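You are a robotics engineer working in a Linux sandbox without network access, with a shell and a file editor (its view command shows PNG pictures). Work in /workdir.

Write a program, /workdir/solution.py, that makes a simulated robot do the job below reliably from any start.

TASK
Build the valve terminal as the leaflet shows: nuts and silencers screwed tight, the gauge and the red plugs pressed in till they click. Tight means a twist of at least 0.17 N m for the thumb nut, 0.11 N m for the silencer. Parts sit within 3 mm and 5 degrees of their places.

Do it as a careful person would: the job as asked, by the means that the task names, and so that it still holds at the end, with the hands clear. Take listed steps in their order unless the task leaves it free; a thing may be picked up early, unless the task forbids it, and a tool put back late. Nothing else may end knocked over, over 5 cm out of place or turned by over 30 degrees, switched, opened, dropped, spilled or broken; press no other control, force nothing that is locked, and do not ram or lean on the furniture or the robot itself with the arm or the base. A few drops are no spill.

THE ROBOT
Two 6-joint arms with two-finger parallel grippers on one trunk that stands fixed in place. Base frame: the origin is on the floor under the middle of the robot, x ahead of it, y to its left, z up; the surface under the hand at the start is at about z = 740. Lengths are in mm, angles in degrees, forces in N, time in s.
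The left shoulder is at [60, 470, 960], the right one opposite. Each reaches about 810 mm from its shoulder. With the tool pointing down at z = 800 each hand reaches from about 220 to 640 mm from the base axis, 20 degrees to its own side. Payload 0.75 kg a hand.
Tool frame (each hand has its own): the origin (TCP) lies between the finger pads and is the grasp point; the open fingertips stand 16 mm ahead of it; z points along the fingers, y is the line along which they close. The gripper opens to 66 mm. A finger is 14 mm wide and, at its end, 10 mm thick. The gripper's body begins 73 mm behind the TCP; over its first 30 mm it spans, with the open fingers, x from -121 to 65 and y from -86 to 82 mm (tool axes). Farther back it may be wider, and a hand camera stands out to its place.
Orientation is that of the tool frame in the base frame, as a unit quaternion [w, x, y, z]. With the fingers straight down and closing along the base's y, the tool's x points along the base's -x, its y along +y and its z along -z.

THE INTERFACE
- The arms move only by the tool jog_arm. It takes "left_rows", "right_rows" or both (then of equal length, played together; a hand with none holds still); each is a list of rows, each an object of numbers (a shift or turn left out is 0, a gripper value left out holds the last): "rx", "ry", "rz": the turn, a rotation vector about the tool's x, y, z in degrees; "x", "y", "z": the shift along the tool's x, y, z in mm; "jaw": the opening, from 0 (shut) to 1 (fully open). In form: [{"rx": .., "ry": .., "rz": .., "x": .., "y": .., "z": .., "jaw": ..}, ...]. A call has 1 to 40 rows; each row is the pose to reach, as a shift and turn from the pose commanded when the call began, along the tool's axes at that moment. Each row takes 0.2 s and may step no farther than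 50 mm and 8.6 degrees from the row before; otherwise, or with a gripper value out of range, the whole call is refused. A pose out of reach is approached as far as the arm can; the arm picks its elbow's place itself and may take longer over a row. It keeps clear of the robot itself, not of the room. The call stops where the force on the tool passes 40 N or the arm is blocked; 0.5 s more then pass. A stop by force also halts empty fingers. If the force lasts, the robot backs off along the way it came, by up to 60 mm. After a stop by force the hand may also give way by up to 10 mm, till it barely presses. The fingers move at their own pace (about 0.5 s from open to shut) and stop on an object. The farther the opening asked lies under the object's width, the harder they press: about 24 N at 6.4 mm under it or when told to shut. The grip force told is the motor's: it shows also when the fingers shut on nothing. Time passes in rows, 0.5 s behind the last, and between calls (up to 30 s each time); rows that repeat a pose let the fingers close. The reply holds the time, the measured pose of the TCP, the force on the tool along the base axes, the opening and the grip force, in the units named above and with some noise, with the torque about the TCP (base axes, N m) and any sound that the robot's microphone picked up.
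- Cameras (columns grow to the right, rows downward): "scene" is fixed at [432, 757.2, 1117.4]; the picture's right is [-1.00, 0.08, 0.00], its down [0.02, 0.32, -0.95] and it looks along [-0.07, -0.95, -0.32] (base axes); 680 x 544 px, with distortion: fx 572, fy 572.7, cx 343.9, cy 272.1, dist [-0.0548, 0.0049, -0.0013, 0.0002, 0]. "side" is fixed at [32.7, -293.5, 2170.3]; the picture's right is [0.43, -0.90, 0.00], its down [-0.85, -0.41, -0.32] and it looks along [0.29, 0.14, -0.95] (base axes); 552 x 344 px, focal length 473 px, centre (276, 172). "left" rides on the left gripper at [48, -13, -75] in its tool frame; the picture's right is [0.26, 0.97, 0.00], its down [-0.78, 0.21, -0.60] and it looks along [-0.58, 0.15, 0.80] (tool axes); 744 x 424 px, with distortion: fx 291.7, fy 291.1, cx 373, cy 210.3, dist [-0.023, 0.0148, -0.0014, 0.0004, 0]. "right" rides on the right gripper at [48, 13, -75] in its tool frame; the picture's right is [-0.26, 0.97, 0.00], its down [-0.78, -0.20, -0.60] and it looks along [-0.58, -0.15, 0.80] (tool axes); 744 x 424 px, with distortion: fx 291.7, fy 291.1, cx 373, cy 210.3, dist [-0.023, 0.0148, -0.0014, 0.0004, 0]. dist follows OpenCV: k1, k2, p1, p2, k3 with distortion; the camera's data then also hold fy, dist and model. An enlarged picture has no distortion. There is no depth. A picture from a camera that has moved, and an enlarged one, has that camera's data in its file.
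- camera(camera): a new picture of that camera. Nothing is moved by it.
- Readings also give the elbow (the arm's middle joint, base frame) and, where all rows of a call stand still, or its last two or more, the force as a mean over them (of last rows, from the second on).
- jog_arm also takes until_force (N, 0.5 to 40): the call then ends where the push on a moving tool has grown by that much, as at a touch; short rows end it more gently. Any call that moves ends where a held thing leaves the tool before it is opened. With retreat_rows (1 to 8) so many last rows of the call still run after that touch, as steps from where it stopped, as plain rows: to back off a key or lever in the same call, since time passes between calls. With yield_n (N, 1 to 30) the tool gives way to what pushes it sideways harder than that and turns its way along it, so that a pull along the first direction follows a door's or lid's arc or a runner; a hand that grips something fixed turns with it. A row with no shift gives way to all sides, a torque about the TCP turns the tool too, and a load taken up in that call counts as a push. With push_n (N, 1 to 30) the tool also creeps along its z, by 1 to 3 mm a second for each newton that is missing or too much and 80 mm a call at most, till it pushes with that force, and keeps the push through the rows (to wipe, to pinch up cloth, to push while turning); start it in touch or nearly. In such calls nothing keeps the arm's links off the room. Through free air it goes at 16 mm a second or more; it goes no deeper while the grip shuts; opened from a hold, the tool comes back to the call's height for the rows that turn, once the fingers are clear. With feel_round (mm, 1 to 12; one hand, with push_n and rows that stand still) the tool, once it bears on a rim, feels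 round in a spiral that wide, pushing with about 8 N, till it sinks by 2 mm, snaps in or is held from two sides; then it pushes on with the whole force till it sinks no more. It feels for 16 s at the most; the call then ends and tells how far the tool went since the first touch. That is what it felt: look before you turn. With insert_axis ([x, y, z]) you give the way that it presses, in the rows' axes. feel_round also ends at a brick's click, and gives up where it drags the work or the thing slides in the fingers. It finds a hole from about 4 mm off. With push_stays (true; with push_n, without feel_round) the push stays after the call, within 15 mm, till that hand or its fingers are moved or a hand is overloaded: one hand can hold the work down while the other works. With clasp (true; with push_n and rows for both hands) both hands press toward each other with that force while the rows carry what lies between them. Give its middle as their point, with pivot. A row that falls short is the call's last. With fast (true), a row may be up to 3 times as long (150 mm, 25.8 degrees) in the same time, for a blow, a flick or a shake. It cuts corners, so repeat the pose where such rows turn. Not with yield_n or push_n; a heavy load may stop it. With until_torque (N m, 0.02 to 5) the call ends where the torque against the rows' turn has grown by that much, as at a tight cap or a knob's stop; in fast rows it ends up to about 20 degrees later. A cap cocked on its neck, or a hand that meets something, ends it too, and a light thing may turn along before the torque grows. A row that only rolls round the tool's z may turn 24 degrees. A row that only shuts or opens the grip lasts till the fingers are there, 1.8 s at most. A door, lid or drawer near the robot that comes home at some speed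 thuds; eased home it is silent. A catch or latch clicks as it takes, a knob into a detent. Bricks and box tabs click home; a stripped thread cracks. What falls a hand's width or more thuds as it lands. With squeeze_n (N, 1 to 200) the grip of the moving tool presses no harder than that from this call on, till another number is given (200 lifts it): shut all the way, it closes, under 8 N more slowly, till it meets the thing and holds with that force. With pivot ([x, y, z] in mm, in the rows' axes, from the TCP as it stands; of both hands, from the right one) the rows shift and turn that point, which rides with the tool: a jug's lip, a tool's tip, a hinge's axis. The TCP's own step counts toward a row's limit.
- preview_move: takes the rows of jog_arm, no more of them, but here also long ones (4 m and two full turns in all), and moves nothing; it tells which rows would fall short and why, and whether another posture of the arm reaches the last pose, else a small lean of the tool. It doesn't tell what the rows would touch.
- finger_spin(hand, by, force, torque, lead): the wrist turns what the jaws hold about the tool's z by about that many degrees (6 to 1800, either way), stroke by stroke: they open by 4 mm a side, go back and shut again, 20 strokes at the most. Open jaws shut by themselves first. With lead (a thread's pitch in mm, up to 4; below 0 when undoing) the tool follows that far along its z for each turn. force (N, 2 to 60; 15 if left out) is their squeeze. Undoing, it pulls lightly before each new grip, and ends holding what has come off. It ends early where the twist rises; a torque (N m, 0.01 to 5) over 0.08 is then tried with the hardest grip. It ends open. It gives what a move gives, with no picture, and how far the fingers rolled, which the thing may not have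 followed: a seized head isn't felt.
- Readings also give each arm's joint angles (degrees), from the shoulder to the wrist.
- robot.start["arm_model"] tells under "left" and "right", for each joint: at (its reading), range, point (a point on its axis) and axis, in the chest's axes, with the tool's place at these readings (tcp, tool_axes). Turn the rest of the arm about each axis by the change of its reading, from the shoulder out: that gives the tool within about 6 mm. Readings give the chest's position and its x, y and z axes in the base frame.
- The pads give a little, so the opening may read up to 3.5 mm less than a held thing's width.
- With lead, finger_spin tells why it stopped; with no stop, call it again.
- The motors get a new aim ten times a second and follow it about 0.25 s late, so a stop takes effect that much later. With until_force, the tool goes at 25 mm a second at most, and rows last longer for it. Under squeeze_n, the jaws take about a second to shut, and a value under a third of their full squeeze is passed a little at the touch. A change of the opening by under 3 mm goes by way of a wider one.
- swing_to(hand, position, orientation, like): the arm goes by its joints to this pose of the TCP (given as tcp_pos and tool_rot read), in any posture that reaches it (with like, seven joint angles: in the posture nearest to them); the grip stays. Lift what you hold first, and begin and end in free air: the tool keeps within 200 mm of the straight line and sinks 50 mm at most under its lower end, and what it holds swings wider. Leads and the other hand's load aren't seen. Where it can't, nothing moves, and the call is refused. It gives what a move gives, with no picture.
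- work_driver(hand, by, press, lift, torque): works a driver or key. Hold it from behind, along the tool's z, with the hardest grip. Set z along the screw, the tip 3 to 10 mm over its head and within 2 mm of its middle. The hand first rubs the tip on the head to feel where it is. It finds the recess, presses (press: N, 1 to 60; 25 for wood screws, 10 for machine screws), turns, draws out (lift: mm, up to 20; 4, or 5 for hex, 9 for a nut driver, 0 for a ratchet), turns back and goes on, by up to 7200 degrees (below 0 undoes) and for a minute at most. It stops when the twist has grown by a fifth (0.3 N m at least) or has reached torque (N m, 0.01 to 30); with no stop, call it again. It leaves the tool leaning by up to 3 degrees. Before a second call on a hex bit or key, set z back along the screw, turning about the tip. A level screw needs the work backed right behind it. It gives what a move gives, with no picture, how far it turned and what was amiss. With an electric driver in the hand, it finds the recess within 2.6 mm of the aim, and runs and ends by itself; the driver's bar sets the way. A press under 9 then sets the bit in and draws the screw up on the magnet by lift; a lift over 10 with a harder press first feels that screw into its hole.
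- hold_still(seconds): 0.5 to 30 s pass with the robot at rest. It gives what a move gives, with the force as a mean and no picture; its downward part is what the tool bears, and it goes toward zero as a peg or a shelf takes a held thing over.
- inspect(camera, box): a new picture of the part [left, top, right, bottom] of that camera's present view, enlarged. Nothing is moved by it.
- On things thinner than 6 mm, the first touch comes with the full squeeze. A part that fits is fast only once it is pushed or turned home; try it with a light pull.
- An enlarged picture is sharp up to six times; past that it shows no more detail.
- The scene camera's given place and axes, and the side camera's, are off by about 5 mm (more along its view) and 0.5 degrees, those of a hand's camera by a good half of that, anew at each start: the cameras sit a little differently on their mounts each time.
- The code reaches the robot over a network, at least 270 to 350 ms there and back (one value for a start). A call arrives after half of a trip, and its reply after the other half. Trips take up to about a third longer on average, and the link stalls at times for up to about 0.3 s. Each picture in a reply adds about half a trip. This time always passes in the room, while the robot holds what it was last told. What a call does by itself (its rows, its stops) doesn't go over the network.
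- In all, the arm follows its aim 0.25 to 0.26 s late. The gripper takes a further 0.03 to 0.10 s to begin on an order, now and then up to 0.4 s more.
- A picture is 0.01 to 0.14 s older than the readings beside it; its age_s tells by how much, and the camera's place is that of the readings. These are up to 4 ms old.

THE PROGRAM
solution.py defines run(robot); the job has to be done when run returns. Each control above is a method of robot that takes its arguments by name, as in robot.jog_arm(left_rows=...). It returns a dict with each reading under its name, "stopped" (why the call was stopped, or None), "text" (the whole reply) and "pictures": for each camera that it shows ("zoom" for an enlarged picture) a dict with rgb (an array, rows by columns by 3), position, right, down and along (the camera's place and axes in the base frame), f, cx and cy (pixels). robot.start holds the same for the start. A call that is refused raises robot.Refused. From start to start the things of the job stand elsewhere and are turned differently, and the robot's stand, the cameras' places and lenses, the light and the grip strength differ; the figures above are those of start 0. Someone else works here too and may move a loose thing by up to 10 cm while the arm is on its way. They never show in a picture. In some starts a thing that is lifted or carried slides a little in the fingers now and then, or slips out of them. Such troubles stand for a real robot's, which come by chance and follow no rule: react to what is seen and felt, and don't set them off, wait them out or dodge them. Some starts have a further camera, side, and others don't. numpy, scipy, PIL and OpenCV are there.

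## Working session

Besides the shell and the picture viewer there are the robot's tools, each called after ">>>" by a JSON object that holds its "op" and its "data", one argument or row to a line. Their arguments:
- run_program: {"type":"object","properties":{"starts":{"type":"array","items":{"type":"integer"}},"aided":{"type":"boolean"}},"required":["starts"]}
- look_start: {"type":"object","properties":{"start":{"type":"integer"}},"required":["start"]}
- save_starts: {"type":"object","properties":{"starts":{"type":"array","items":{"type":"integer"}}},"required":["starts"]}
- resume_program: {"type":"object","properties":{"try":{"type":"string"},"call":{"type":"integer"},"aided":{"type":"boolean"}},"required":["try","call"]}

Start 0 reads:
time: 0.0
left_tcp_pos: [350.0, 51.6, 988.4]
left_tool_rot: [-0.004, 0.002, 1.0, 0.005]
left_force: [0.4, -0.1, -0.1]
left_wrist_torque: [0.01, 0.0, 0.0]
left_gripper_width: 66.1
left_finger_force: 0.2
left_joint angles: [55.2, 32.6, 0.0, 55.9, 0.1, 92.3, 55.0]
left_elbow: [179.4, 300.1, 1182.7]
right_tcp_pos: [311.6, -168.4, 1067.1]
right_tool_rot: [-0.004, 0.0, 1.0, -0.004]
right_force: [0.0, -0.6, 0.6]
right_wrist_torque: [0.04, -0.04, -0.01]
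right_gripper_width: 65.9
right_finger_force: 0.1
right_joint angles: [50.2, 7.0, 0.0, 79.9, 0.0, 93.8, 50.1]
right_elbow: [119.6, -398.9, 1248.3]
chest position: [0.0, 0.1, 960.0]
chest axes: [[1.0, 0.0, 0.0], [0.0, 1.0, 0.0], [0.0, 0.0, 1.0]]
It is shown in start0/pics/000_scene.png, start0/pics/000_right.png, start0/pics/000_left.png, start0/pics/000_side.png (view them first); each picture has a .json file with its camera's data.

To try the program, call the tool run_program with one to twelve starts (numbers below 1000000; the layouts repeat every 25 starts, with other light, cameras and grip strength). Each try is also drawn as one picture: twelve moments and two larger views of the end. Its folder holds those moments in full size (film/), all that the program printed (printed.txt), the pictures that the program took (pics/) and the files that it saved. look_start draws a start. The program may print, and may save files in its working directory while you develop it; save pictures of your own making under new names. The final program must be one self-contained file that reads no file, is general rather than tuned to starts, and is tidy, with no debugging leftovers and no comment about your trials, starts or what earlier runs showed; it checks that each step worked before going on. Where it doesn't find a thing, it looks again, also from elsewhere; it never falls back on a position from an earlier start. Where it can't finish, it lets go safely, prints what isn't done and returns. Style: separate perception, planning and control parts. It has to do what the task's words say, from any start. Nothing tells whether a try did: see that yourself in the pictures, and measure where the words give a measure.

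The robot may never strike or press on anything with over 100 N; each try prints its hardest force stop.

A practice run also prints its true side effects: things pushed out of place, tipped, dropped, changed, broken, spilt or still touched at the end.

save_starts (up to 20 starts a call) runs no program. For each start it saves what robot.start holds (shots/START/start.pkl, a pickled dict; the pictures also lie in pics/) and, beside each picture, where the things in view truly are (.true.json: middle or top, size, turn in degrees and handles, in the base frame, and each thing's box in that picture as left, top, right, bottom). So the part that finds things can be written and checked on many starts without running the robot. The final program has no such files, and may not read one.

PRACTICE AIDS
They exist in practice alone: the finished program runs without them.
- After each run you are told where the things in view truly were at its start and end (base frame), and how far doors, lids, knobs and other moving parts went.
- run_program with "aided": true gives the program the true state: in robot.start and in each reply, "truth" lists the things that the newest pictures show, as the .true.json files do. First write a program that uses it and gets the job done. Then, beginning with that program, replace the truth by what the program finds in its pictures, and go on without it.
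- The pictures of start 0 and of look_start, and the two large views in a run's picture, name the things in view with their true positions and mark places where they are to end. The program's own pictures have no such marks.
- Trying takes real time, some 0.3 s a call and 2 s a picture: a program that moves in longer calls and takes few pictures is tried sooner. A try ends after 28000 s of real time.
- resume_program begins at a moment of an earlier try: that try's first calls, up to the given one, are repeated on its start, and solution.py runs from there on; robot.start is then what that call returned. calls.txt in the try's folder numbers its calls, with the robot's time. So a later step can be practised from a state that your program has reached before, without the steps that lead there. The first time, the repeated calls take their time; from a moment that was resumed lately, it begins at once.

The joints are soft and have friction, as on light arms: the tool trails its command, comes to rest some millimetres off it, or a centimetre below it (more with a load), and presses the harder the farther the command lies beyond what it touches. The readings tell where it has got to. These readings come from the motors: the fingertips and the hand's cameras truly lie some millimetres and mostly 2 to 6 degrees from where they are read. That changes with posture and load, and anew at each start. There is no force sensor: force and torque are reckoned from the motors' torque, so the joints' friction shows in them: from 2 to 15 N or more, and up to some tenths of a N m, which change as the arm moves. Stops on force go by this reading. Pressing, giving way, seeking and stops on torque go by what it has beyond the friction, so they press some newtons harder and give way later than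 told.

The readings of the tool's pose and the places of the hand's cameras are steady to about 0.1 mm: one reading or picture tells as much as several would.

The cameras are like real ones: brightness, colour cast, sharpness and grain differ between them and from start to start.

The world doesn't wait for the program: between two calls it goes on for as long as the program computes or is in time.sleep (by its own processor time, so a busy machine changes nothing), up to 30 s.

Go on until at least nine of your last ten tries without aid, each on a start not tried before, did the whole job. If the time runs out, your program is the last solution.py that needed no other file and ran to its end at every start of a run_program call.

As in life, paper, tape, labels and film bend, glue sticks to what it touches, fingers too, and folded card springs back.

```bash
cd /workdir; ls -laR . | head -50; cat start0/pics/*.json | head -150; nproc; free -g; python3 -c "import cv2, scipy, numpy; print(cv2.__version__, scipy.__version__, numpy.__version__)"; python3 --version
```

```text
.:
total 16
drwxr-xr-x  4 agent agent 4096 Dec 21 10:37 .
drwxr-xr-x 22 root  root  4096 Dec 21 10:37 ..
drwxr-xr-x  2 agent agent 4096 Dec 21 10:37 pics
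drwxr-xr-x  3 agent agent 4096 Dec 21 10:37 start0

./pics:
total 8
drwxr-xr-x 2 agent agent 4096 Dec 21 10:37 .
drwxr-xr-x 4 agent agent 4096 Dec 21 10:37 ..

./start0:
total 12
drwxr-xr-x 3 agent agent 4096 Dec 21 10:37 .
drwxr-xr-x 4 agent agent 4096 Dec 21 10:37 ..
drwxr-xr-x 2 agent agent 4096 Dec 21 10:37 pics

./start0/pics:
total 1528
drwxr-xr-x 2 agent agent   4096 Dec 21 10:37 .
drwxr-xr-x 3 agent agent   4096 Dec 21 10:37 ..
-rw-r--r-- 1 agent agent    272 Jan  1  1970 000_left.json
-rw-r--r-- 1 agent agent 392112 Jan  1  1970 000_left.png
-rw-r--r-- 1 agent agent    277 Jan  1  1970 000_right.json
-rw-r--r-- 1 agent agent 400527 Jan  1  1970 000_right.png
-rw-r--r-- 1 agent agent    274 Jan  1  1970 000_scene.json
-rw-r--r-- 1 agent agent 457585 Jan  1  1970 000_scene.png
-rw-r--r-- 1 agent agent    195 Jan  1  1970 000_side.json
-rw-r--r-- 1 agent agent 285248 Jan  1  1970 000_side.png
{"position": [302.9, 38.6, 1063.7], "right": [-0.254, 0.9671, 0.0126], "down": [0.7812, 0.1975, 0.5922], "along": [0.5702, 0.1604, -0.8057], "f": 291.7, "cx": 373.0, "cy": 210.3, "fy": 291.1, "dist": [-0.023, 0.0148, -0.0014, 0.0004, 0], "model": "radial", "age_s": 0.029}{"position": [264.1, -155.2, 1141.9], "right": [0.2551, 0.9668, -0.0112], "down": [0.7803, -0.1991, 0.5928], "along": [0.5709, -0.1599, -0.8053], "f": 291.7, "cx": 373.0, "cy": 210.3, "fy": 291.1, "dist": [-0.023, 0.0148, -0.0014, 0.0004, 0], "model": "radial", "age_s": 0.042}{"position": [432.0, 757.2, 1117.4], "right": [-0.997, 0.0768, 0.0], "down": [0.0243, 0.3162, -0.9484], "along": [-0.0728, -0.9456, -0.3171], "f": 572.0, "cx": 343.9, "cy": 272.1, "fy": 572.7, "dist": [-0.0548, 0.0049, -0.0013, 0.0002, 0], "model": "radial", "age_s": 0.066}{"position": [32.7, -293.5, 2170.3], "right": [0.4316, -0.9021, 0.0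], "down": [-0.855, -0.4091, -0.3186], "along": [0.2874, 0.1375, -0.9479], "f": 472.6, "cx": 276.0, "cy": 172.0, "age_s": 0.111}2
               total        used        free      shared  buff/cache   available
Mem:               3           0           3           0           0           3
Swap:              0           0           0
4.12.0 1.16.1 2.3.5
Python 3.13.15
```

View /workdir/start0/pics/000_scene.png

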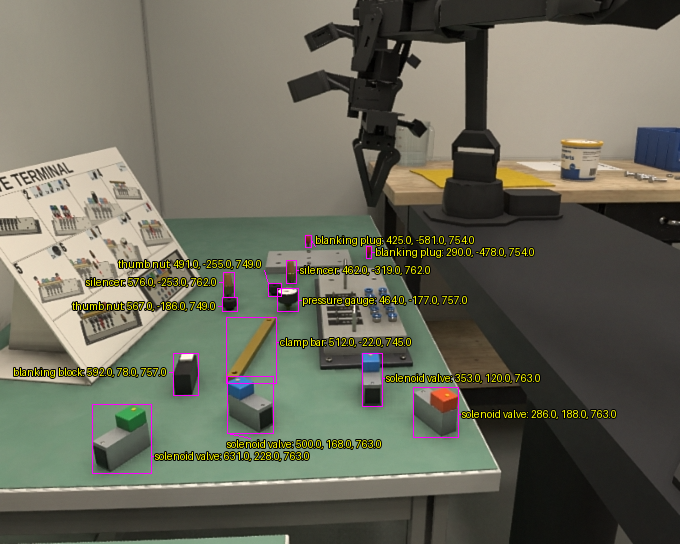

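View /workdir/start0/pics/000_right.png

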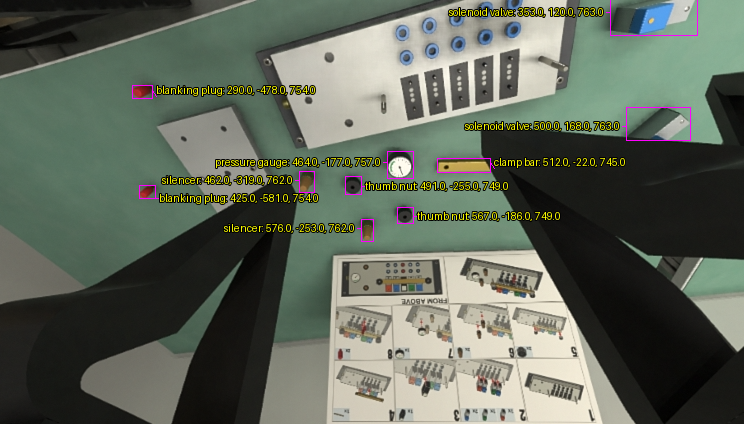

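View /workdir/start0/pics/000_left.png

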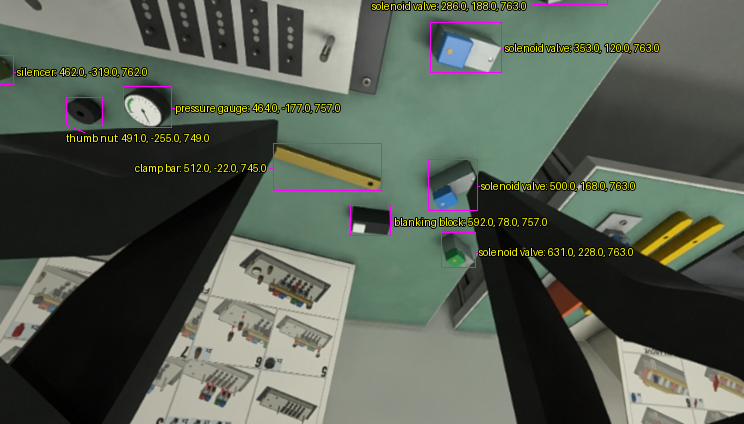

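View /workdir/start0/pics/000_side.png

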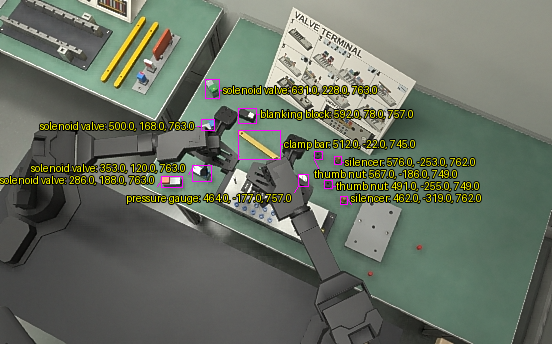

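>>> {"op": "save_starts", "data": {
  "starts": [0,1,2,3,4,5,6,7,8,9,10,11,12]
}}

```text
shots/0: start.pkl, pics/000_scene.true.json, pics/000_right.true.json, pics/000_left.true.json, pics/000_side.true.json
shots/1: start.pkl, pics/000_scene.true.json, pics/000_right.true.json, pics/000_left.true.json, pics/000_side.true.json
shots/2: start.pkl, pics/000_scene.true.json, pics/000_right.true.json, pics/000_left.true.json, pics/000_side.true.json
shots/3: start.pkl, pics/000_scene.true.json, pics/000_right.true.json, pics/000_left.true.json, pics/000_side.true.json
shots/4: start.pkl, pics/000_scene.true.json, pics/000_right.true.json, pics/000_left.true.json, pics/000_side.true.json
shots/5: start.pkl, pics/000_scene.true.json, pics/000_right.true.json, pics/000_left.true.json, pics/000_side.true.json
shots/6: start.pkl, pics/000_scene.true.json, pics/000_right.true.json, pics/000_left.true.json, pics/000_side.true.json
shots/7: start.pkl, pics/000_scene.true.json, pics/000_right.true.json, pics/000_left.true.json, pics/000_side.true.json
shots/8: start.pkl, pics/000_scene.true.json, pics/000_right.true.json, pics/000_left.true.json, pics/000_side.true.json
shots/9: start.pkl, pics/000_scene.true.json, pics/000_right.true.json, pics/000_left.true.json, pics/000_side.true.json
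shots/10: start.pkl, pics/000_scene.true.json, pics/000_right.true.json, pics/000_left.true.json, pics/000_side.true.json
shots/11: start.pkl, pics/000_scene.true.json, pics/000_right.true.json, pics/000_left.true.json, pics/000_side.true.json
shots/12: start.pkl, pics/000_scene.true.json, pics/000_right.true.json, pics/000_left.true.json, pics/000_side.true.json
```

>>> {"op": "look_start", "data": {
  "start": 1
}}

```text
time: 0.0
left_tcp_pos: [379.2, 645.3, 1051.2]
left_tool_rot: [-0.017, 0.0, 1.0, -0.009]
left_force: [-0.7, 1.0, -0.4]
left_wrist_torque: [0.03, -0.07, 0.0]
left_gripper_width: 66.2
left_finger_force: 0.1
left_joint angles: [-28.8, 2.4, 0.0, 88.9, -0.1, 90.9, -28.8]
left_elbow: [123.9, 509.0, 1257.2]
right_tcp_pos: [397.5, -260.3, 1043.1]
right_tool_rot: [-0.004, -0.001, 1.0, -0.003]
right_force: [0.1, 0.1, 0.3]
right_wrist_torque: [-0.02, 0.03, -0.01]
right_gripper_width: 65.9
right_finger_force: 0.1
right_joint angles: [31.8, 7.8, 0.0, 83.4, 0.1, 89.4, 31.6]
right_elbow: [144.2, -416.7, 1251.1]
chest position: [0.2, -0.2, 959.9]
chest axes: [[1.0, 0.0, 0.0], [0.0, 1.0, 0.0], [0.0, 0.0, 1.0]]
pictures: runs/002_start1/pics/000_scene.png, runs/002_start1/pics/000_right.png, runs/002_start1/pics/000_left.png, runs/002_start1/pics/000_side.png
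```

```bash
cd /workdir; ls -R shots/0 runs; cat shots/0/pics/000_scene.true.json; echo; cat shots/0/pics/000_right.true.json; python3 -c "
import pickle
s=pickle.load(open('shots/0/start.pkl','rb'))
for k,v in s.items():
    if k=='pictures':
        for c,p in v.items(): print(c,{kk:(vv.shape if kk=='rgb' else vv) for kk,vv in p.items()})
    else: print(k,v)
"
```

```text
runs:
002_start1

runs/002_start1:
pics

runs/002_start1/pics:
000_left.json
000_left.png
000_right.json
000_right.png
000_scene.json
000_scene.png
000_side.json
000_side.png

shots/0:
pics
start.pkl

shots/0/pics:
000_left.json
000_left.png
000_left.true.json
000_right.json
000_right.png
000_right.true.json
000_scene.json
000_scene.png
000_scene.true.json
000_side.json
000_side.png
000_side.true.json
{"time_s": 0.0, "things": [{"name": "solenoid valve", "centre": [500.0, 168.0, 763.0], "size": [22.0, 54.0, 46.0], "yaw": -135.0, "tilt": 0, "foot_top_z": [740.0, 786.0], "box": [227, 376, 273, 433]}, {"name": "solenoid valve", "centre": [631.0, 228.0, 763.0], "size": [22.0, 54.0, 46.0], "yaw": 145.0, "tilt": 0, "foot_top_z": [740.0, 786.0], "box": [92, 404, 151, 473]}, {"name": "blanking block", "centre": [592.0, 78.0, 757.0], "size": [22.0, 54.0, 34.0], "yaw": -179.0, "tilt": 0, "foot_top_z": [740.0, 774.0], "box": [173, 353, 198, 395]}, {"name": "solenoid valve", "centre": [353.0, 120.0, 763.0], "size": [22.0, 54.0, 46.0], "yaw": 177.0, "tilt": 0, "foot_top_z": [740.0, 786.0], "box": [362, 353, 382, 406]}, {"name": "solenoid valve", "centre": [286.0, 188.0, 763.0], "size": [22.0, 54.0, 46.0], "yaw": 26.0, "tilt": 0, "foot_top_z": [740.0, 786.0], "box": [413, 387, 458, 437]}, {"name": "clamp bar", "centre": [512.0, -22.0, 745.0], "size": [204.0, 16.0, 10.0], "yaw": -102.0, "tilt": 0, "foot_top_z": [740.0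, 750.0], "box": [226, 317, 276, 383]}, {"name": "thumb nut", "centre": [567.0, -186.0, 749.0], "size": [25.0, 25.0, 19.0], "yaw": -127.0, "tilt": 0, "foot_top_z": [740.0, 759.0], "box": [222, 297, 237, 311]}, {"name": "silencer", "centre": [462.0, -319.0, 762.0], "size": [20.0, 20.0, 45.0], "yaw": -109.0, "tilt": 0, "foot_top_z": [740.0, 785.0], "box": [286, 260, 296, 283]}, {"name": "blanking plug", "centre": [425.0, -581.0, 754.0], "size": [12.0, 12.0, 27.0], "yaw": -32.0, "tilt": 0, "foot_top_z": [740.0, 767.0], "box": [305, 235, 311, 247]}, {"name": "thumb nut", "centre": [491.0, -255.0, 749.0], "size": [25.0, 25.0, 19.0], "yaw": -67.0, "tilt": 0, "foot_top_z": [740.0, 759.0], "box": [268, 283, 281, 296]}, {"name": "silencer", "centre": [576.0, -253.0, 762.0], "size": [20.0, 20.0, 45.0], "yaw": -167.0, "tilt": 0, "foot_top_z": [740.0, 785.0], "box": [223, 272, 234, 297]}, {"name": "blanking plug", "centre": [290.0, -478.0, 754.0], "size": [12.0, 12.0, 27.0], "yaw": -148.0, "tilt": 0, "foot_top_z": [740.0, 767.0], "box": [366, 246, 371, 258]}, {"name": "pressure gauge", "centre": [464.0, -177.0, 757.0], "size": [36.0, 36.0, 35.0], "yaw": 143.0, "tilt": 0, "foot_top_z": [740.0, 775.0], "box": [277, 288, 298, 311]}]}
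{"time_s": 0.0, "things": [{"name": "solenoid valve", "centre": [500.0, 168.0, 763.0], "size": [22.0, 54.0, 46.0], "yaw": -135.0, "tilt": 0, "foot_top_z": [740.0, 786.0], "box": [626, 107, 690, 140]}, {"name": "solenoid valve", "centre": [631.0, 228.0, 763.0], "size": [22.0, 54.0, 46.0], "yaw": 145.0, "tilt": 0, "foot_top_z": [740.0, 786.0]}, {"name": "blanking block", "centre": [592.0, 78.0, 757.0], "size": [22.0, 54.0, 34.0], "yaw": -179.0, "tilt": 0, "foot_top_z": [740.0, 774.0]}, {"name": "solenoid valve", "centre": [353.0, 120.0, 763.0], "size": [22.0, 54.0, 46.0], "yaw": 177.0, "tilt": 0, "foot_top_z": [740.0, 786.0], "box": [610, -6, 697, 35]}, {"name": "solenoid valve", "centre": [286.0, 188.0, 763.0], "size": [22.0, 54.0, 46.0], "yaw": 26.0, "tilt": 0, "foot_top_z": [740.0, 786.0]}, {"name": "clamp bar", "centre": [512.0, -22.0, 745.0], "size": [204.0, 16.0, 10.0], "yaw": -102.0, "tilt": 0, "foot_top_z": [740.0, 750.0], "box": [437, 158, 490, 172]}, {"name": "thumb nut", "centre": [567.0, -186.0, 749.0], "size": [25.0, 25.0, 19.0], "yaw": -127.0, "tilt": 0, "foot_top_z": [740.0, 759.0], "box": [397, 207, 413, 223]}, {"name": "silencer", "centre": [462.0, -319.0, 762.0], "size": [20.0, 20.0, 45.0], "yaw": -109.0, "tilt": 0, "foot_top_z": [740.0, 785.0], "box": [299, 171, 314, 192]}, {"name": "blanking plug", "centre": [425.0, -581.0, 754.0], "size": [12.0, 12.0, 27.0], "yaw": -32.0, "tilt": 0, "foot_top_z": [740.0, 767.0], "box": [139, 185, 155, 198]}, {"name": "thumb nut", "centre": [491.0, -255.0, 749.0], "size": [25.0, 25.0, 19.0], "yaw": -67.0, "tilt": 0, "foot_top_z": [740.0, 759.0], "box": [345, 176, 361, 194]}, {"name": "silencer", "centre": [576.0, -253.0, 762.0], "size": [20.0, 20.0, 45.0], "yaw": -167.0, "tilt": 0, "foot_top_z": [740.0, 785.0], "box": [361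, 219, 373, 241]}, {"name": "blanking plug", "centre": [290.0, -478.0, 754.0], "size": [12.0, 12.0, 27.0], "yaw": -148.0, "tilt": 0, "foot_top_z": [740.0, 767.0], "box": [132, 85, 152, 98]}, {"name": "pressure gauge", "centre": [464.0, -177.0, 757.0], "size": [36.0, 36.0, 35.0], "yaw": 143.0, "tilt": 0, "foot_top_z": [740.0, 775.0], "box": [387, 151, 413, 178]}]}stopped None
text time: 0.0
left_tcp_pos: [350.0, 51.6, 988.4]
left_tool_rot: [-0.004, 0.002, 1.0, 0.005]
left_force: [0.4, -0.1, -0.1]
left_wrist_torque: [0.01, 0.0, 0.0]
left_gripper_width: 66.1
left_finger_force: 0.2
left_joint angles: [55.2, 32.6, 0.0, 55.9, 0.1, 92.3, 55.0]
left_elbow: [179.4, 300.1, 1182.7]
right_tcp_pos: [311.6, -168.4, 1067.1]
right_tool_rot: [-0.004, 0.0, 1.0, -0.004]
right_force: [0.0, -0.6, 0.6]
right_wrist_torque: [0.04, -0.04, -0.01]
right_gripper_width: 65.9
right_finger_force: 0.1
right_joint angles: [50.2, 7.0, 0.0, 79.9, 0.0, 93.8, 50.1]
right_elbow: [119.6, -398.9, 1248.3]
chest position: [0.0, 0.1, 960.0]
chest axes: [[1.0, 0.0, 0.0], [0.0, 1.0, 0.0], [0.0, 0.0, 1.0]]
time 0.0
left_tcp_pos [350.0, 51.6, 988.4]
left_tool_rot [-0.004, 0.002, 1.0, 0.005]
left_force [0.4, -0.1, -0.1]
left_wrist_torque [0.01, 0.0, 0.0]
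left_gripper_width 66.1
left_finger_force 0.2
left_joint angles [55.2, 32.6, 0.0, 55.9, 0.1, 92.3, 55.0]
left_elbow [179.4, 300.1, 1182.7]
right_tcp_pos [311.6, -168.4, 1067.1]
right_tool_rot [-0.004, 0.0, 1.0, -0.004]
right_force [0.0, -0.6, 0.6]
right_wrist_torque [0.04, -0.04, -0.01]
right_gripper_width 65.9
right_finger_force 0.1
right_joint angles [50.2, 7.0, 0.0, 79.9, 0.0, 93.8, 50.1]
right_elbow [119.6, -398.9, 1248.3]
chest position [0.0, 0.1, 960.0]
chest axes [[1.0, 0.0, 0.0], [0.0, 1.0, 0.0], [0.0, 0.0, 1.0]]
scene {'position': array([ 432. ,  757.2, 1117.4]), 'right': array([-0.997 ,  0.0768,  0.    ]), 'down': array([ 0.0243,  0.3162, -0.9484]), 'along': array([-0.0728, -0.9456, -0.3171]), 'f': 572.0, 'cx': 343.9, 'cy': 272.1, 'fy': 572.7, 'dist': array([-0.0548,  0.0049, -0.0013,  0.0002,  0.    ]), 'model': 'radial', 'age_s': 0.066, 'rgb': (544, 680, 3)}
right {'position': array([ 264.1, -155.2, 1141.9]), 'right': array([ 0.2551,  0.9668, -0.0112]), 'down': array([ 0.7803, -0.1991,  0.5928]), 'along': array([ 0.5709, -0.1599, -0.8053]), 'f': 291.7, 'cx': 373.0, 'cy': 210.3, 'fy': 291.1, 'dist': array([-0.023 ,  0.0148, -0.0014,  0.0004,  0.    ]), 'model': 'radial', 'age_s': 0.042, 'rgb': (424, 744, 3)}
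left {'position': array([ 302.9,   38.6, 1063.7]), 'right': array([-0.254 ,  0.9671,  0.0126]), 'down': array([0.7812, 0.1975, 0.5922]), 'along': array([ 0.5702,  0.1604, -0.8057]), 'f': 291.7, 'cx': 373.0, 'cy': 210.3, 'fy': 291.1, 'dist': array([-0.023 ,  0.0148, -0.0014,  0.0004,  0.    ]), 'model': 'radial', 'age_s': 0.029, 'rgb': (424, 744, 3)}
side {'position': array([  32.7, -293.5, 2170.3]), 'right': array([ 0.4316, -0.9021,  0.    ]), 'down': array([-0.855 , -0.4091, -0.3186]), 'along': array([ 0.2874,  0.1375, -0.9479]), 'f': 472.6, 'cx': 276.0, 'cy': 172.0, 'age_s': 0.111, 'rgb': (344, 552, 3)}
arm_model {'left': {'at': [55.23, 32.65, 0.0, 55.89, 0.09, 92.31, 55.03], 'range': [[-175.0, 175.0], [-104.0, 70.0], [0.0, 0.0], [2.0, 178.0], [-175.0, 175.0], [-105.0, 126.0], [-175.0, 175.0]], 'point': [[60.0, 470.0, -48.1], [60.0, 470.0, 0.0], [60.0, 470.0, 0.0], [180.9, 295.9, 220.5], [294.9, 131.6, 225.6], [351.9, 49.5, 228.1], [350.9, 50.7, 123.4]], 'axis': [[0.0, 0.0, -1.0], [0.8215, 0.5702, 0.0], [0.0, 0.0, 0.0], [0.8215, 0.5702, 0.0], [-0.5701, 0.8212, -0.0254], [0.8215, 0.5702, -0.0016], [0.0098, -0.0112, 0.9999]], 'slides': [False, False, False, False, False, False, False], 'tcp': [350.0, 51.7, 28.4], 'tool_axes': [[-1.0, 0.0027, 0.009], [0.0028, 0.9999, 0.0112], [-0.009, 0.0112, -0.9999]]}, 'right': {'at': [50.16, 7.01, 0.0, 79.89, 0.03, 93.85, 50.11], 'range': [[-175.0, 175.0], [-104.0, 70.0], [0.0, 0.0], [2.0, 178.0], [-175.0, 175.0], [-105.0, 126.0], [-175.0, 175.0]], 'point': [[60.0, -470.0, -48.0], [60.0, -470.0, 0.0], [60.0, -470.0, 0.0], [121.3, -396.5, 290.5], [249.3, -243.2, 301.3], [313.2, -166.5, 306.8], [312.3, -167.5, 202.0]], 'axis': [[0.0, 0.0, 1.0], [-0.7678, 0.6407, 0.0], [0.0, 0.0, 0.0], [-0.7678, 0.6407, 0.0], [0.6397, 0.7667, 0.0542], [-0.7679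, 0.6406, 0.0005], [-0.0087, -0.0096, -0.9999]], 'slides': [False, False, False, False, False, False, False], 'tcp': [311.6, -168.4, 107.0], 'tool_axes': [[-1.0, 0.0, 0.0079], [-0.0001, 1.0, -0.0096], [-0.0079, -0.0096, -0.9999]]}}
```

View /workdir/runs/002_start1/pics/000_scene.png

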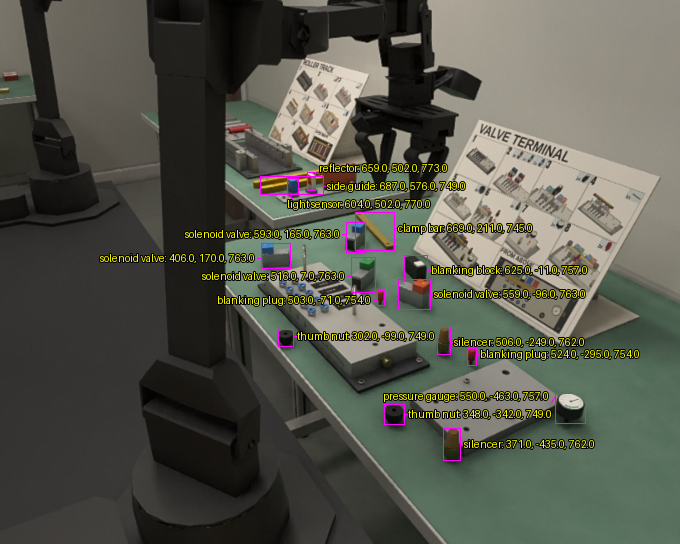

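View /workdir/runs/002_start1/pics/000_side.png

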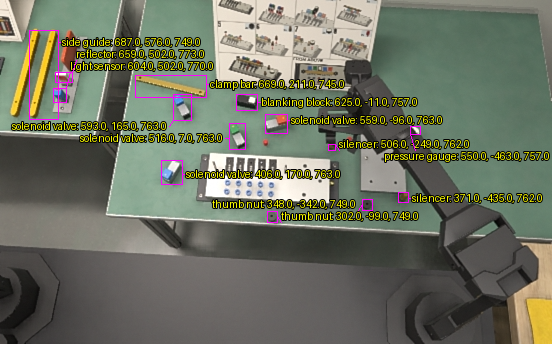

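>>> {"op": "save_starts", "data": {
  "starts": [13,14,15,16,17,18,19,20,21,22,23,24,25,26,27]
}}

```text
shots/13: start.pkl, pics/000_scene.true.json, pics/000_right.true.json, pics/000_left.true.json, pics/000_side.true.json
shots/14: start.pkl, pics/000_scene.true.json, pics/000_right.true.json, pics/000_left.true.json, pics/000_side.true.json
shots/15: start.pkl, pics/000_scene.true.json, pics/000_right.true.json, pics/000_left.true.json, pics/000_side.true.json
shots/16: start.pkl, pics/000_scene.true.json, pics/000_right.true.json, pics/000_left.true.json, pics/000_side.true.json
shots/17: start.pkl, pics/000_scene.true.json, pics/000_right.true.json, pics/000_left.true.json, pics/000_side.true.json
shots/18: start.pkl, pics/000_scene.true.json, pics/000_right.true.json, pics/000_left.true.json, pics/000_side.true.json
shots/19: start.pkl, pics/000_scene.true.json, pics/000_right.true.json, pics/000_left.true.json, pics/000_side.true.json
shots/20: start.pkl, pics/000_scene.true.json, pics/000_right.true.json, pics/000_left.true.json, pics/000_side.true.json
shots/21: start.pkl, pics/000_scene.true.json, pics/000_right.true.json, pics/000_left.true.json, pics/000_side.true.json
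shots/22: start.pkl, pics/000_scene.true.json, pics/000_right.true.json, pics/000_left.true.json, pics/000_side.true.json
shots/23: start.pkl, pics/000_scene.true.json, pics/000_right.true.json, pics/000_left.true.json, pics/000_side.true.json
shots/24: start.pkl, pics/000_scene.true.json, pics/000_right.true.json, pics/000_left.true.json, pics/000_side.true.json
shots/25: start.pkl, pics/000_scene.true.json, pics/000_right.true.json, pics/000_left.true.json, pics/000_side.true.json
shots/26: start.pkl, pics/000_scene.true.json, pics/000_right.true.json, pics/000_left.true.json, pics/000_side.true.json
shots/27: start.pkl, pics/000_scene.true.json, pics/000_right.true.json, pics/000_left.true.json, pics/000_side.true.json
```

```bash
cd /workdir; mkdir -p tmp; cat > tools_m.py <<'E'
import cv2, numpy as np
def montage(ims, cols, w=None, labels=None):
    out=[]
    if w is None: w=ims[0].shape[1]
    h=max(int(i.shape[0]*w/i.shape[1]) for i in ims)
    for k,i in enumerate(ims):
        j=cv2.resize(i,(w,int(i.shape[0]*w/i.shape[1])),interpolation=cv2.INTER_AREA if w<i.shape[1] else cv2.INTER_CUBIC)
        c=np.zeros((h,w,3),np.uint8); c[:j.shape[0]]=j
        if labels: cv2.putText(c,str(labels[k]),(4,18),0,0.6,(0,255,255),2)
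        out.append(c)
    while len(out)%cols: out.append(np.zeros((h,w,3),np.uint8))
    return np.vstack([np.hstack(out[r:r+cols]) for r in range(0,len(out),cols)])
E
python3 -c "
import pickle,cv2,numpy as np
from tools_m import *
for s in range(13):
    d=pickle.load(open(f'shots/{s}/start.pkl','rb'))
    p=d['pictures']
    print(s,list(p),d['left_tcp_pos'],d['right_tcp_pos'],d['chest position'],[ (c,p[c]['position'],p[c]['rgb'].shape,p[c]['f']) for c in p if c in('scene','side')], p['left']['f'],p['left']['rgb'].shape, d['arm_model']['left']['point'][1], d['arm_model']['right']['point'][1])
"
```

```text
0 ['scene', 'right', 'left', 'side'] [350.0, 51.6, 988.4] [311.6, -168.4, 1067.1] [0.0, 0.1, 960.0] [('scene', array([ 432. ,  757.2, 1117.4]), (544, 680, 3), 572.0), ('side', array([  32.7, -293.5, 2170.3]), (344, 552, 3), 472.6)] 291.7 (424, 744, 3) [60.0, 470.0, 0.0] [60.0, -470.0, 0.0]
1 ['scene', 'right', 'left', 'side'] [379.2, 645.3, 1051.2] [397.5, -260.3, 1043.1] [0.2, -0.2, 959.9] [('scene', array([ -21.4, -851.4, 1290.4]), (544, 680, 3), 599.0), ('side', array([   3.7, -125. , 1922. ]), (344, 552, 3), 472.6)] 291.7 (424, 744, 3) [60.0, 470.0, 0.0] [60.0, -470.0, 0.0]
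2 ['scene', 'right', 'left', 'side'] [343.8, 84.9, 988.7] [297.1, -193.1, 1117.9] [0.0, 0.1, 960.2] [('scene', array([ 213.5, -909. , 1225.8]), (544, 680, 3), 587.1), ('side', array([  63.7,   18.7, 2128.3]), (344, 552, 3), 472.6)] 291.7 (424, 744, 3) [60.0, 470.0, 0.0] [60.0, -470.0, 0.0]
3 ['scene', 'right', 'left', 'side'] [331.2, 124.7, 1041.0] [313.9, -164.3, 1079.2] [-0.1, 0.0, 960.0] [('scene', array([ 155.7, -912.9, 1135. ]), (544, 680, 3), 574.9), ('side', array([ 132. , -196.4, 2165.8]), (344, 552, 3), 472.6)] 291.7 (424, 744, 3) [60.0, 470.0, 0.0] [60.0, -470.0, 0.0]
4 ['scene', 'right', 'left', 'side'] [343.6, 86.5, 989.3] [359.5, -213.7, 1052.2] [-0.1, -0.0, 960.1] [('scene', array([ 240.6,  774.5, 1077.1]), (544, 680, 3), 539.0), ('side', array([ 718.2, -151.9, 1822.6]), (344, 552, 3), 363.1)] 291.7 (424, 744, 3) [60.0, 470.0, 0.0] [60.0, -470.0, 0.0]
5 ['scene', 'right', 'left', 'side'] [354.2, 18.3, 1016.5] [417.9, -337.1, 1071.5] [-0.1, -0.2, 959.9] [('scene', array([  38. , -897.8, 1300. ]), (544, 680, 3), 589.0), ('side', array([ -95.9, -138.3, 2112.2]), (344, 552, 3), 472.6)] 291.7 (424, 744, 3) [60.0, 470.0, 0.0] [60.0, -470.0, 0.0]
6 ['scene', 'right', 'left', 'side'] [280.7, 72.9, 1077.0] [381.7, -252.7, 1046.1] [0.1, -0.0, 960.0] [('scene', array([ 131.4,  716.5, 1129.8]), (544, 680, 3), 635.4), ('side', array([ 645.9, -115.6, 1823.6]), (344, 552, 3), 405.8)] 291.7 (424, 744, 3) [60.0, 470.0, 0.0] [60.0, -470.0, 0.0]
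7 ['scene', 'right', 'left', 'side'] [305.3, 179.9, 1118.1] [341.0, -91.6, 989.0] [0.2, 0.0, 960.1] [('scene', array([  47.4, -928.4, 1280. ]), (544, 680, 3), 601.1), ('side', array([ 504.9,  -85.6, 2228.6]), (344, 552, 3), 472.6)] 291.7 (424, 744, 3) [60.0, 470.0, 0.0] [60.0, -470.0, 0.0]
8 ['scene', 'right', 'left', 'side'] [353.5, 31.4, 1023.7] [435.2, -308.1, 1029.8] [-0.1, 0.0, 960.1] [('scene', array([ 168.7,  731.9, 1193.1]), (544, 680, 3), 690.9), ('side', array([ 419.8,  136.1, 1829.7]), (344, 552, 3), 366.3)] 291.7 (424, 744, 3) [60.0, 470.0, 0.0] [60.0, -470.0, 0.0]
9 ['scene', 'right', 'left', 'side'] [352.7, 33.5, 987.8] [456.6, -335.4, 1020.5] [-0.1, -0.0, 960.0] [('scene', array([ 111.2, -893.8, 1265. ]), (544, 680, 3), 685.2), ('side', array([ 514.1,  158.3, 2136.9]), (344, 552, 3), 472.6)] 291.7 (424, 744, 3) [60.0, 470.0, 0.0] [60.0, -470.0, 0.0]
10 ['scene', 'right', 'left', 'side'] [288.3, 33.4, 1056.5] [333.6, -252.4, 1030.4] [-0.2, -0.0, 960.0] [('scene', array([  44.8, -881.6, 1218.8]), (544, 680, 3), 633.9), ('side', array([  88.2, -484.6, 2097.9]), (344, 552, 3), 472.6)] 291.7 (424, 744, 3) [60.0, 470.0, 0.0] [60.0, -470.0, 0.0]
11 ['scene', 'right', 'left', 'side'] [354.0, -0.5, 987.1] [425.2, -368.0, 1055.4] [0.1, -0.1, 960.0] [('scene', array([ 225. , -980.3, 1160.3]), (544, 680, 3), 627.5), ('side', array([ 219.5,  -66.2, 1843.8]), (344, 552, 3), 347.1)] 291.7 (424, 744, 3) [60.0, 470.0, 0.0] [60.0, -470.0, 0.0]
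12 ['scene', 'right', 'left', 'side'] [285.5, 51.5, 1072.8] [309.0, -173.2, 1066.2] [0.2, 0.0, 959.9] [('scene', array([ 170.7,  688.5, 1142.7]), (544, 680, 3), 598.6), ('side', array([ 676. ,   78.1, 1776.8]), (344, 552, 3), 352.3)] 291.7 (424, 744, 3) [60.0, 470.0, 0.0] [60.0, -470.0, 0.0]
```

```bash
cd /workdir; python3 -c "
import pickle,cv2,numpy as np,json
from tools_m import *
for part,rng in enumerate([range(0,12),range(12,24)]):
  for cam in ['side','scene']:
    ims=[];
    for s in rng:
        d=pickle.load(open(f'shots/{s}/start.pkl','rb'))
        p=d['pictures']
        ims.append(p[cam]['rgb'][:,:,::-1] if cam in p else np.zeros((344,552,3),np.uint8))
    cv2.imwrite(f'tmp/m_{cam}{part}.png',montage(ims,3,552,list(rng)))
for s in range(28):
    d=pickle.load(open(f'shots/{s}/start.pkl','rb'))
    print(s,list(d['pictures']),d['left_tcp_pos'],d['right_tcp_pos'],d['pictures']['scene']['position'],d['pictures']['left']['f'],d['pictures']['left']['cx'],d['pictures']['left']['dist'])
"
```

```text
0 ['scene', 'right', 'left', 'side'] [350.0, 51.6, 988.4] [311.6, -168.4, 1067.1] [ 432.   757.2 1117.4] 291.7 373.0 [-0.023   0.0148 -0.0014  0.0004  0.    ]
1 ['scene', 'right', 'left', 'side'] [379.2, 645.3, 1051.2] [397.5, -260.3, 1043.1] [ -21.4 -851.4 1290.4] 291.7 373.0 [-0.023   0.0148 -0.0014  0.0004  0.    ]
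2 ['scene', 'right', 'left', 'side'] [343.8, 84.9, 988.7] [297.1, -193.1, 1117.9] [ 213.5 -909.  1225.8] 291.7 373.0 [-0.023   0.0148 -0.0014  0.0004  0.    ]
3 ['scene', 'right', 'left', 'side'] [331.2, 124.7, 1041.0] [313.9, -164.3, 1079.2] [ 155.7 -912.9 1135. ] 291.7 373.0 [-0.023   0.0148 -0.0014  0.0004  0.    ]
4 ['scene', 'right', 'left', 'side'] [343.6, 86.5, 989.3] [359.5, -213.7, 1052.2] [ 240.6  774.5 1077.1] 291.7 373.0 [-0.023   0.0148 -0.0014  0.0004  0.    ]
5 ['scene', 'right', 'left', 'side'] [354.2, 18.3, 1016.5] [417.9, -337.1, 1071.5] [  38.  -897.8 1300. ] 291.7 373.0 [-0.023   0.0148 -0.0014  0.0004  0.    ]
6 ['scene', 'right', 'left', 'side'] [280.7, 72.9, 1077.0] [381.7, -252.7, 1046.1] [ 131.4  716.5 1129.8] 291.7 373.0 [-0.023   0.0148 -0.0014  0.0004  0.    ]
7 ['scene', 'right', 'left', 'side'] [305.3, 179.9, 1118.1] [341.0, -91.6, 989.0] [  47.4 -928.4 1280. ] 291.7 373.0 [-0.023   0.0148 -0.0014  0.0004  0.    ]
8 ['scene', 'right', 'left', 'side'] [353.5, 31.4, 1023.7] [435.2, -308.1, 1029.8] [ 168.7  731.9 1193.1] 291.7 373.0 [-0.023   0.0148 -0.0014  0.0004  0.    ]
9 ['scene', 'right', 'left', 'side'] [352.7, 33.5, 987.8] [456.6, -335.4, 1020.5] [ 111.2 -893.8 1265. ] 291.7 373.0 [-0.023   0.0148 -0.0014  0.0004  0.    ]
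10 ['scene', 'right', 'left', 'side'] [288.3, 33.4, 1056.5] [333.6, -252.4, 1030.4] [  44.8 -881.6 1218.8] 291.7 373.0 [-0.023   0.0148 -0.0014  0.0004  0.    ]
11 ['scene', 'right', 'left', 'side'] [354.0, -0.5, 987.1] [425.2, -368.0, 1055.4] [ 225.  -980.3 1160.3] 291.7 373.0 [-0.023   0.0148 -0.0014  0.0004  0.    ]
12 ['scene', 'right', 'left', 'side'] [285.5, 51.5, 1072.8] [309.0, -173.2, 1066.2] [ 170.7  688.5 1142.7] 291.7 373.0 [-0.023   0.0148 -0.0014  0.0004  0.    ]
13 ['scene', 'right', 'left', 'side'] [352.8, 27.9, 988.0] [342.7, -239.4, 1043.6] [  37.  -899.8 1303.3] 291.7 373.0 [-0.023   0.0148 -0.0014  0.0004  0.    ]
14 ['scene', 'right', 'left', 'side'] [324.8, 140.4, 990.4] [264.5, -118.5, 1086.0] [-250.   466.1 1101.5] 291.7 373.0 [-0.023   0.0148 -0.0014  0.0004  0.    ]
15 ['scene', 'right', 'left', 'side'] [272.8, 98.9, 1068.7] [318.3, -154.5, 1020.0] [ 285.4  700.6 1275. ] 291.7 373.0 [-0.023   0.0148 -0.0014  0.0004  0.    ]
16 ['scene', 'right', 'left', 'side'] [353.8, -1.6, 987.2] [459.5, -378.2, 1036.9] [ 209.7 -935.9 1293.3] 291.7 373.0 [-0.023   0.0148 -0.0014  0.0004  0.    ]
17 ['scene', 'right', 'left', 'side'] [341.1, 96.5, 988.6] [309.3, -172.6, 1082.1] [ 110.1 -951.1 1189.7] 291.7 373.0 [-0.023   0.0148 -0.0014  0.0004  0.    ]
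18 ['scene', 'right', 'left', 'side'] [284.7, 57.8, 1040.9] [396.2, -305.3, 1030.1] [  174.2 -1043.6  1138. ] 291.7 373.0 [-0.023   0.0148 -0.0014  0.0004  0.    ]
19 ['scene', 'right', 'left', 'side'] [278.0, 83.5, 1060.9] [352.7, -225.9, 1065.7] [ 338.3 -956.2 1067.3] 291.7 373.0 [-0.023   0.0148 -0.0014  0.0004  0.    ]
20 ['scene', 'right', 'left', 'side'] [343.5, 84.9, 1028.3] [363.0, -208.1, 1024.3] [-619.5  496.6 1301.1] 291.7 373.0 [-0.023   0.0148 -0.0014  0.0004  0.    ]
21 ['scene', 'right', 'left', 'side'] [350.0, 54.6, 1028.4] [441.9, -331.6, 1030.8] [ 148.  -956.9 1075.1] 291.7 373.0 [-0.023   0.0148 -0.0014  0.0004  0.    ]
22 ['scene', 'right', 'left', 'side'] [286.2, 48.4, 1047.3] [323.7, -264.5, 1105.3] [ 193.6  733.  1104.8] 291.7 373.0 [-0.023   0.0148 -0.0014  0.0004  0.    ]
23 ['scene', 'right', 'left', 'side'] [340.5, 96.2, 988.9] [351.4, -226.4, 1036.3] [ 138.9 -891.9 1307.8] 291.7 373.0 [-0.023   0.0148 -0.0014  0.0004  0.    ]
24 ['scene', 'right', 'left', 'side'] [286.5, 48.2, 1061.0] [346.9, -233.7, 1047.7] [  543.8 -1004.9  1064. ] 291.7 373.0 [-0.023   0.0148 -0.0014  0.0004  0.    ]
25 ['scene', 'right', 'left', 'side'] [348.1, 64.4, 1016.4] [290.6, -202.4, 1114.8] [  87.3  684.2 1189.7] 291.7 373.0 [-0.023   0.0148 -0.0014  0.0004  0.    ]
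26 ['scene', 'right', 'left', 'side'] [353.1, 25.6, 988.2] [434.7, -313.3, 1020.9] [ 236.4  848.2 1121.3] 291.7 373.0 [-0.023   0.0148 -0.0014  0.0004  0.    ]
27 ['scene', 'right', 'left', 'side'] [333.4, 120.3, 1042.9] [372.5, -190.3, 1025.9] [ 233.  -905.2 1249.6] 291.7 373.0 [-0.023   0.0148 -0.0014  0.0004  0.    ]
```

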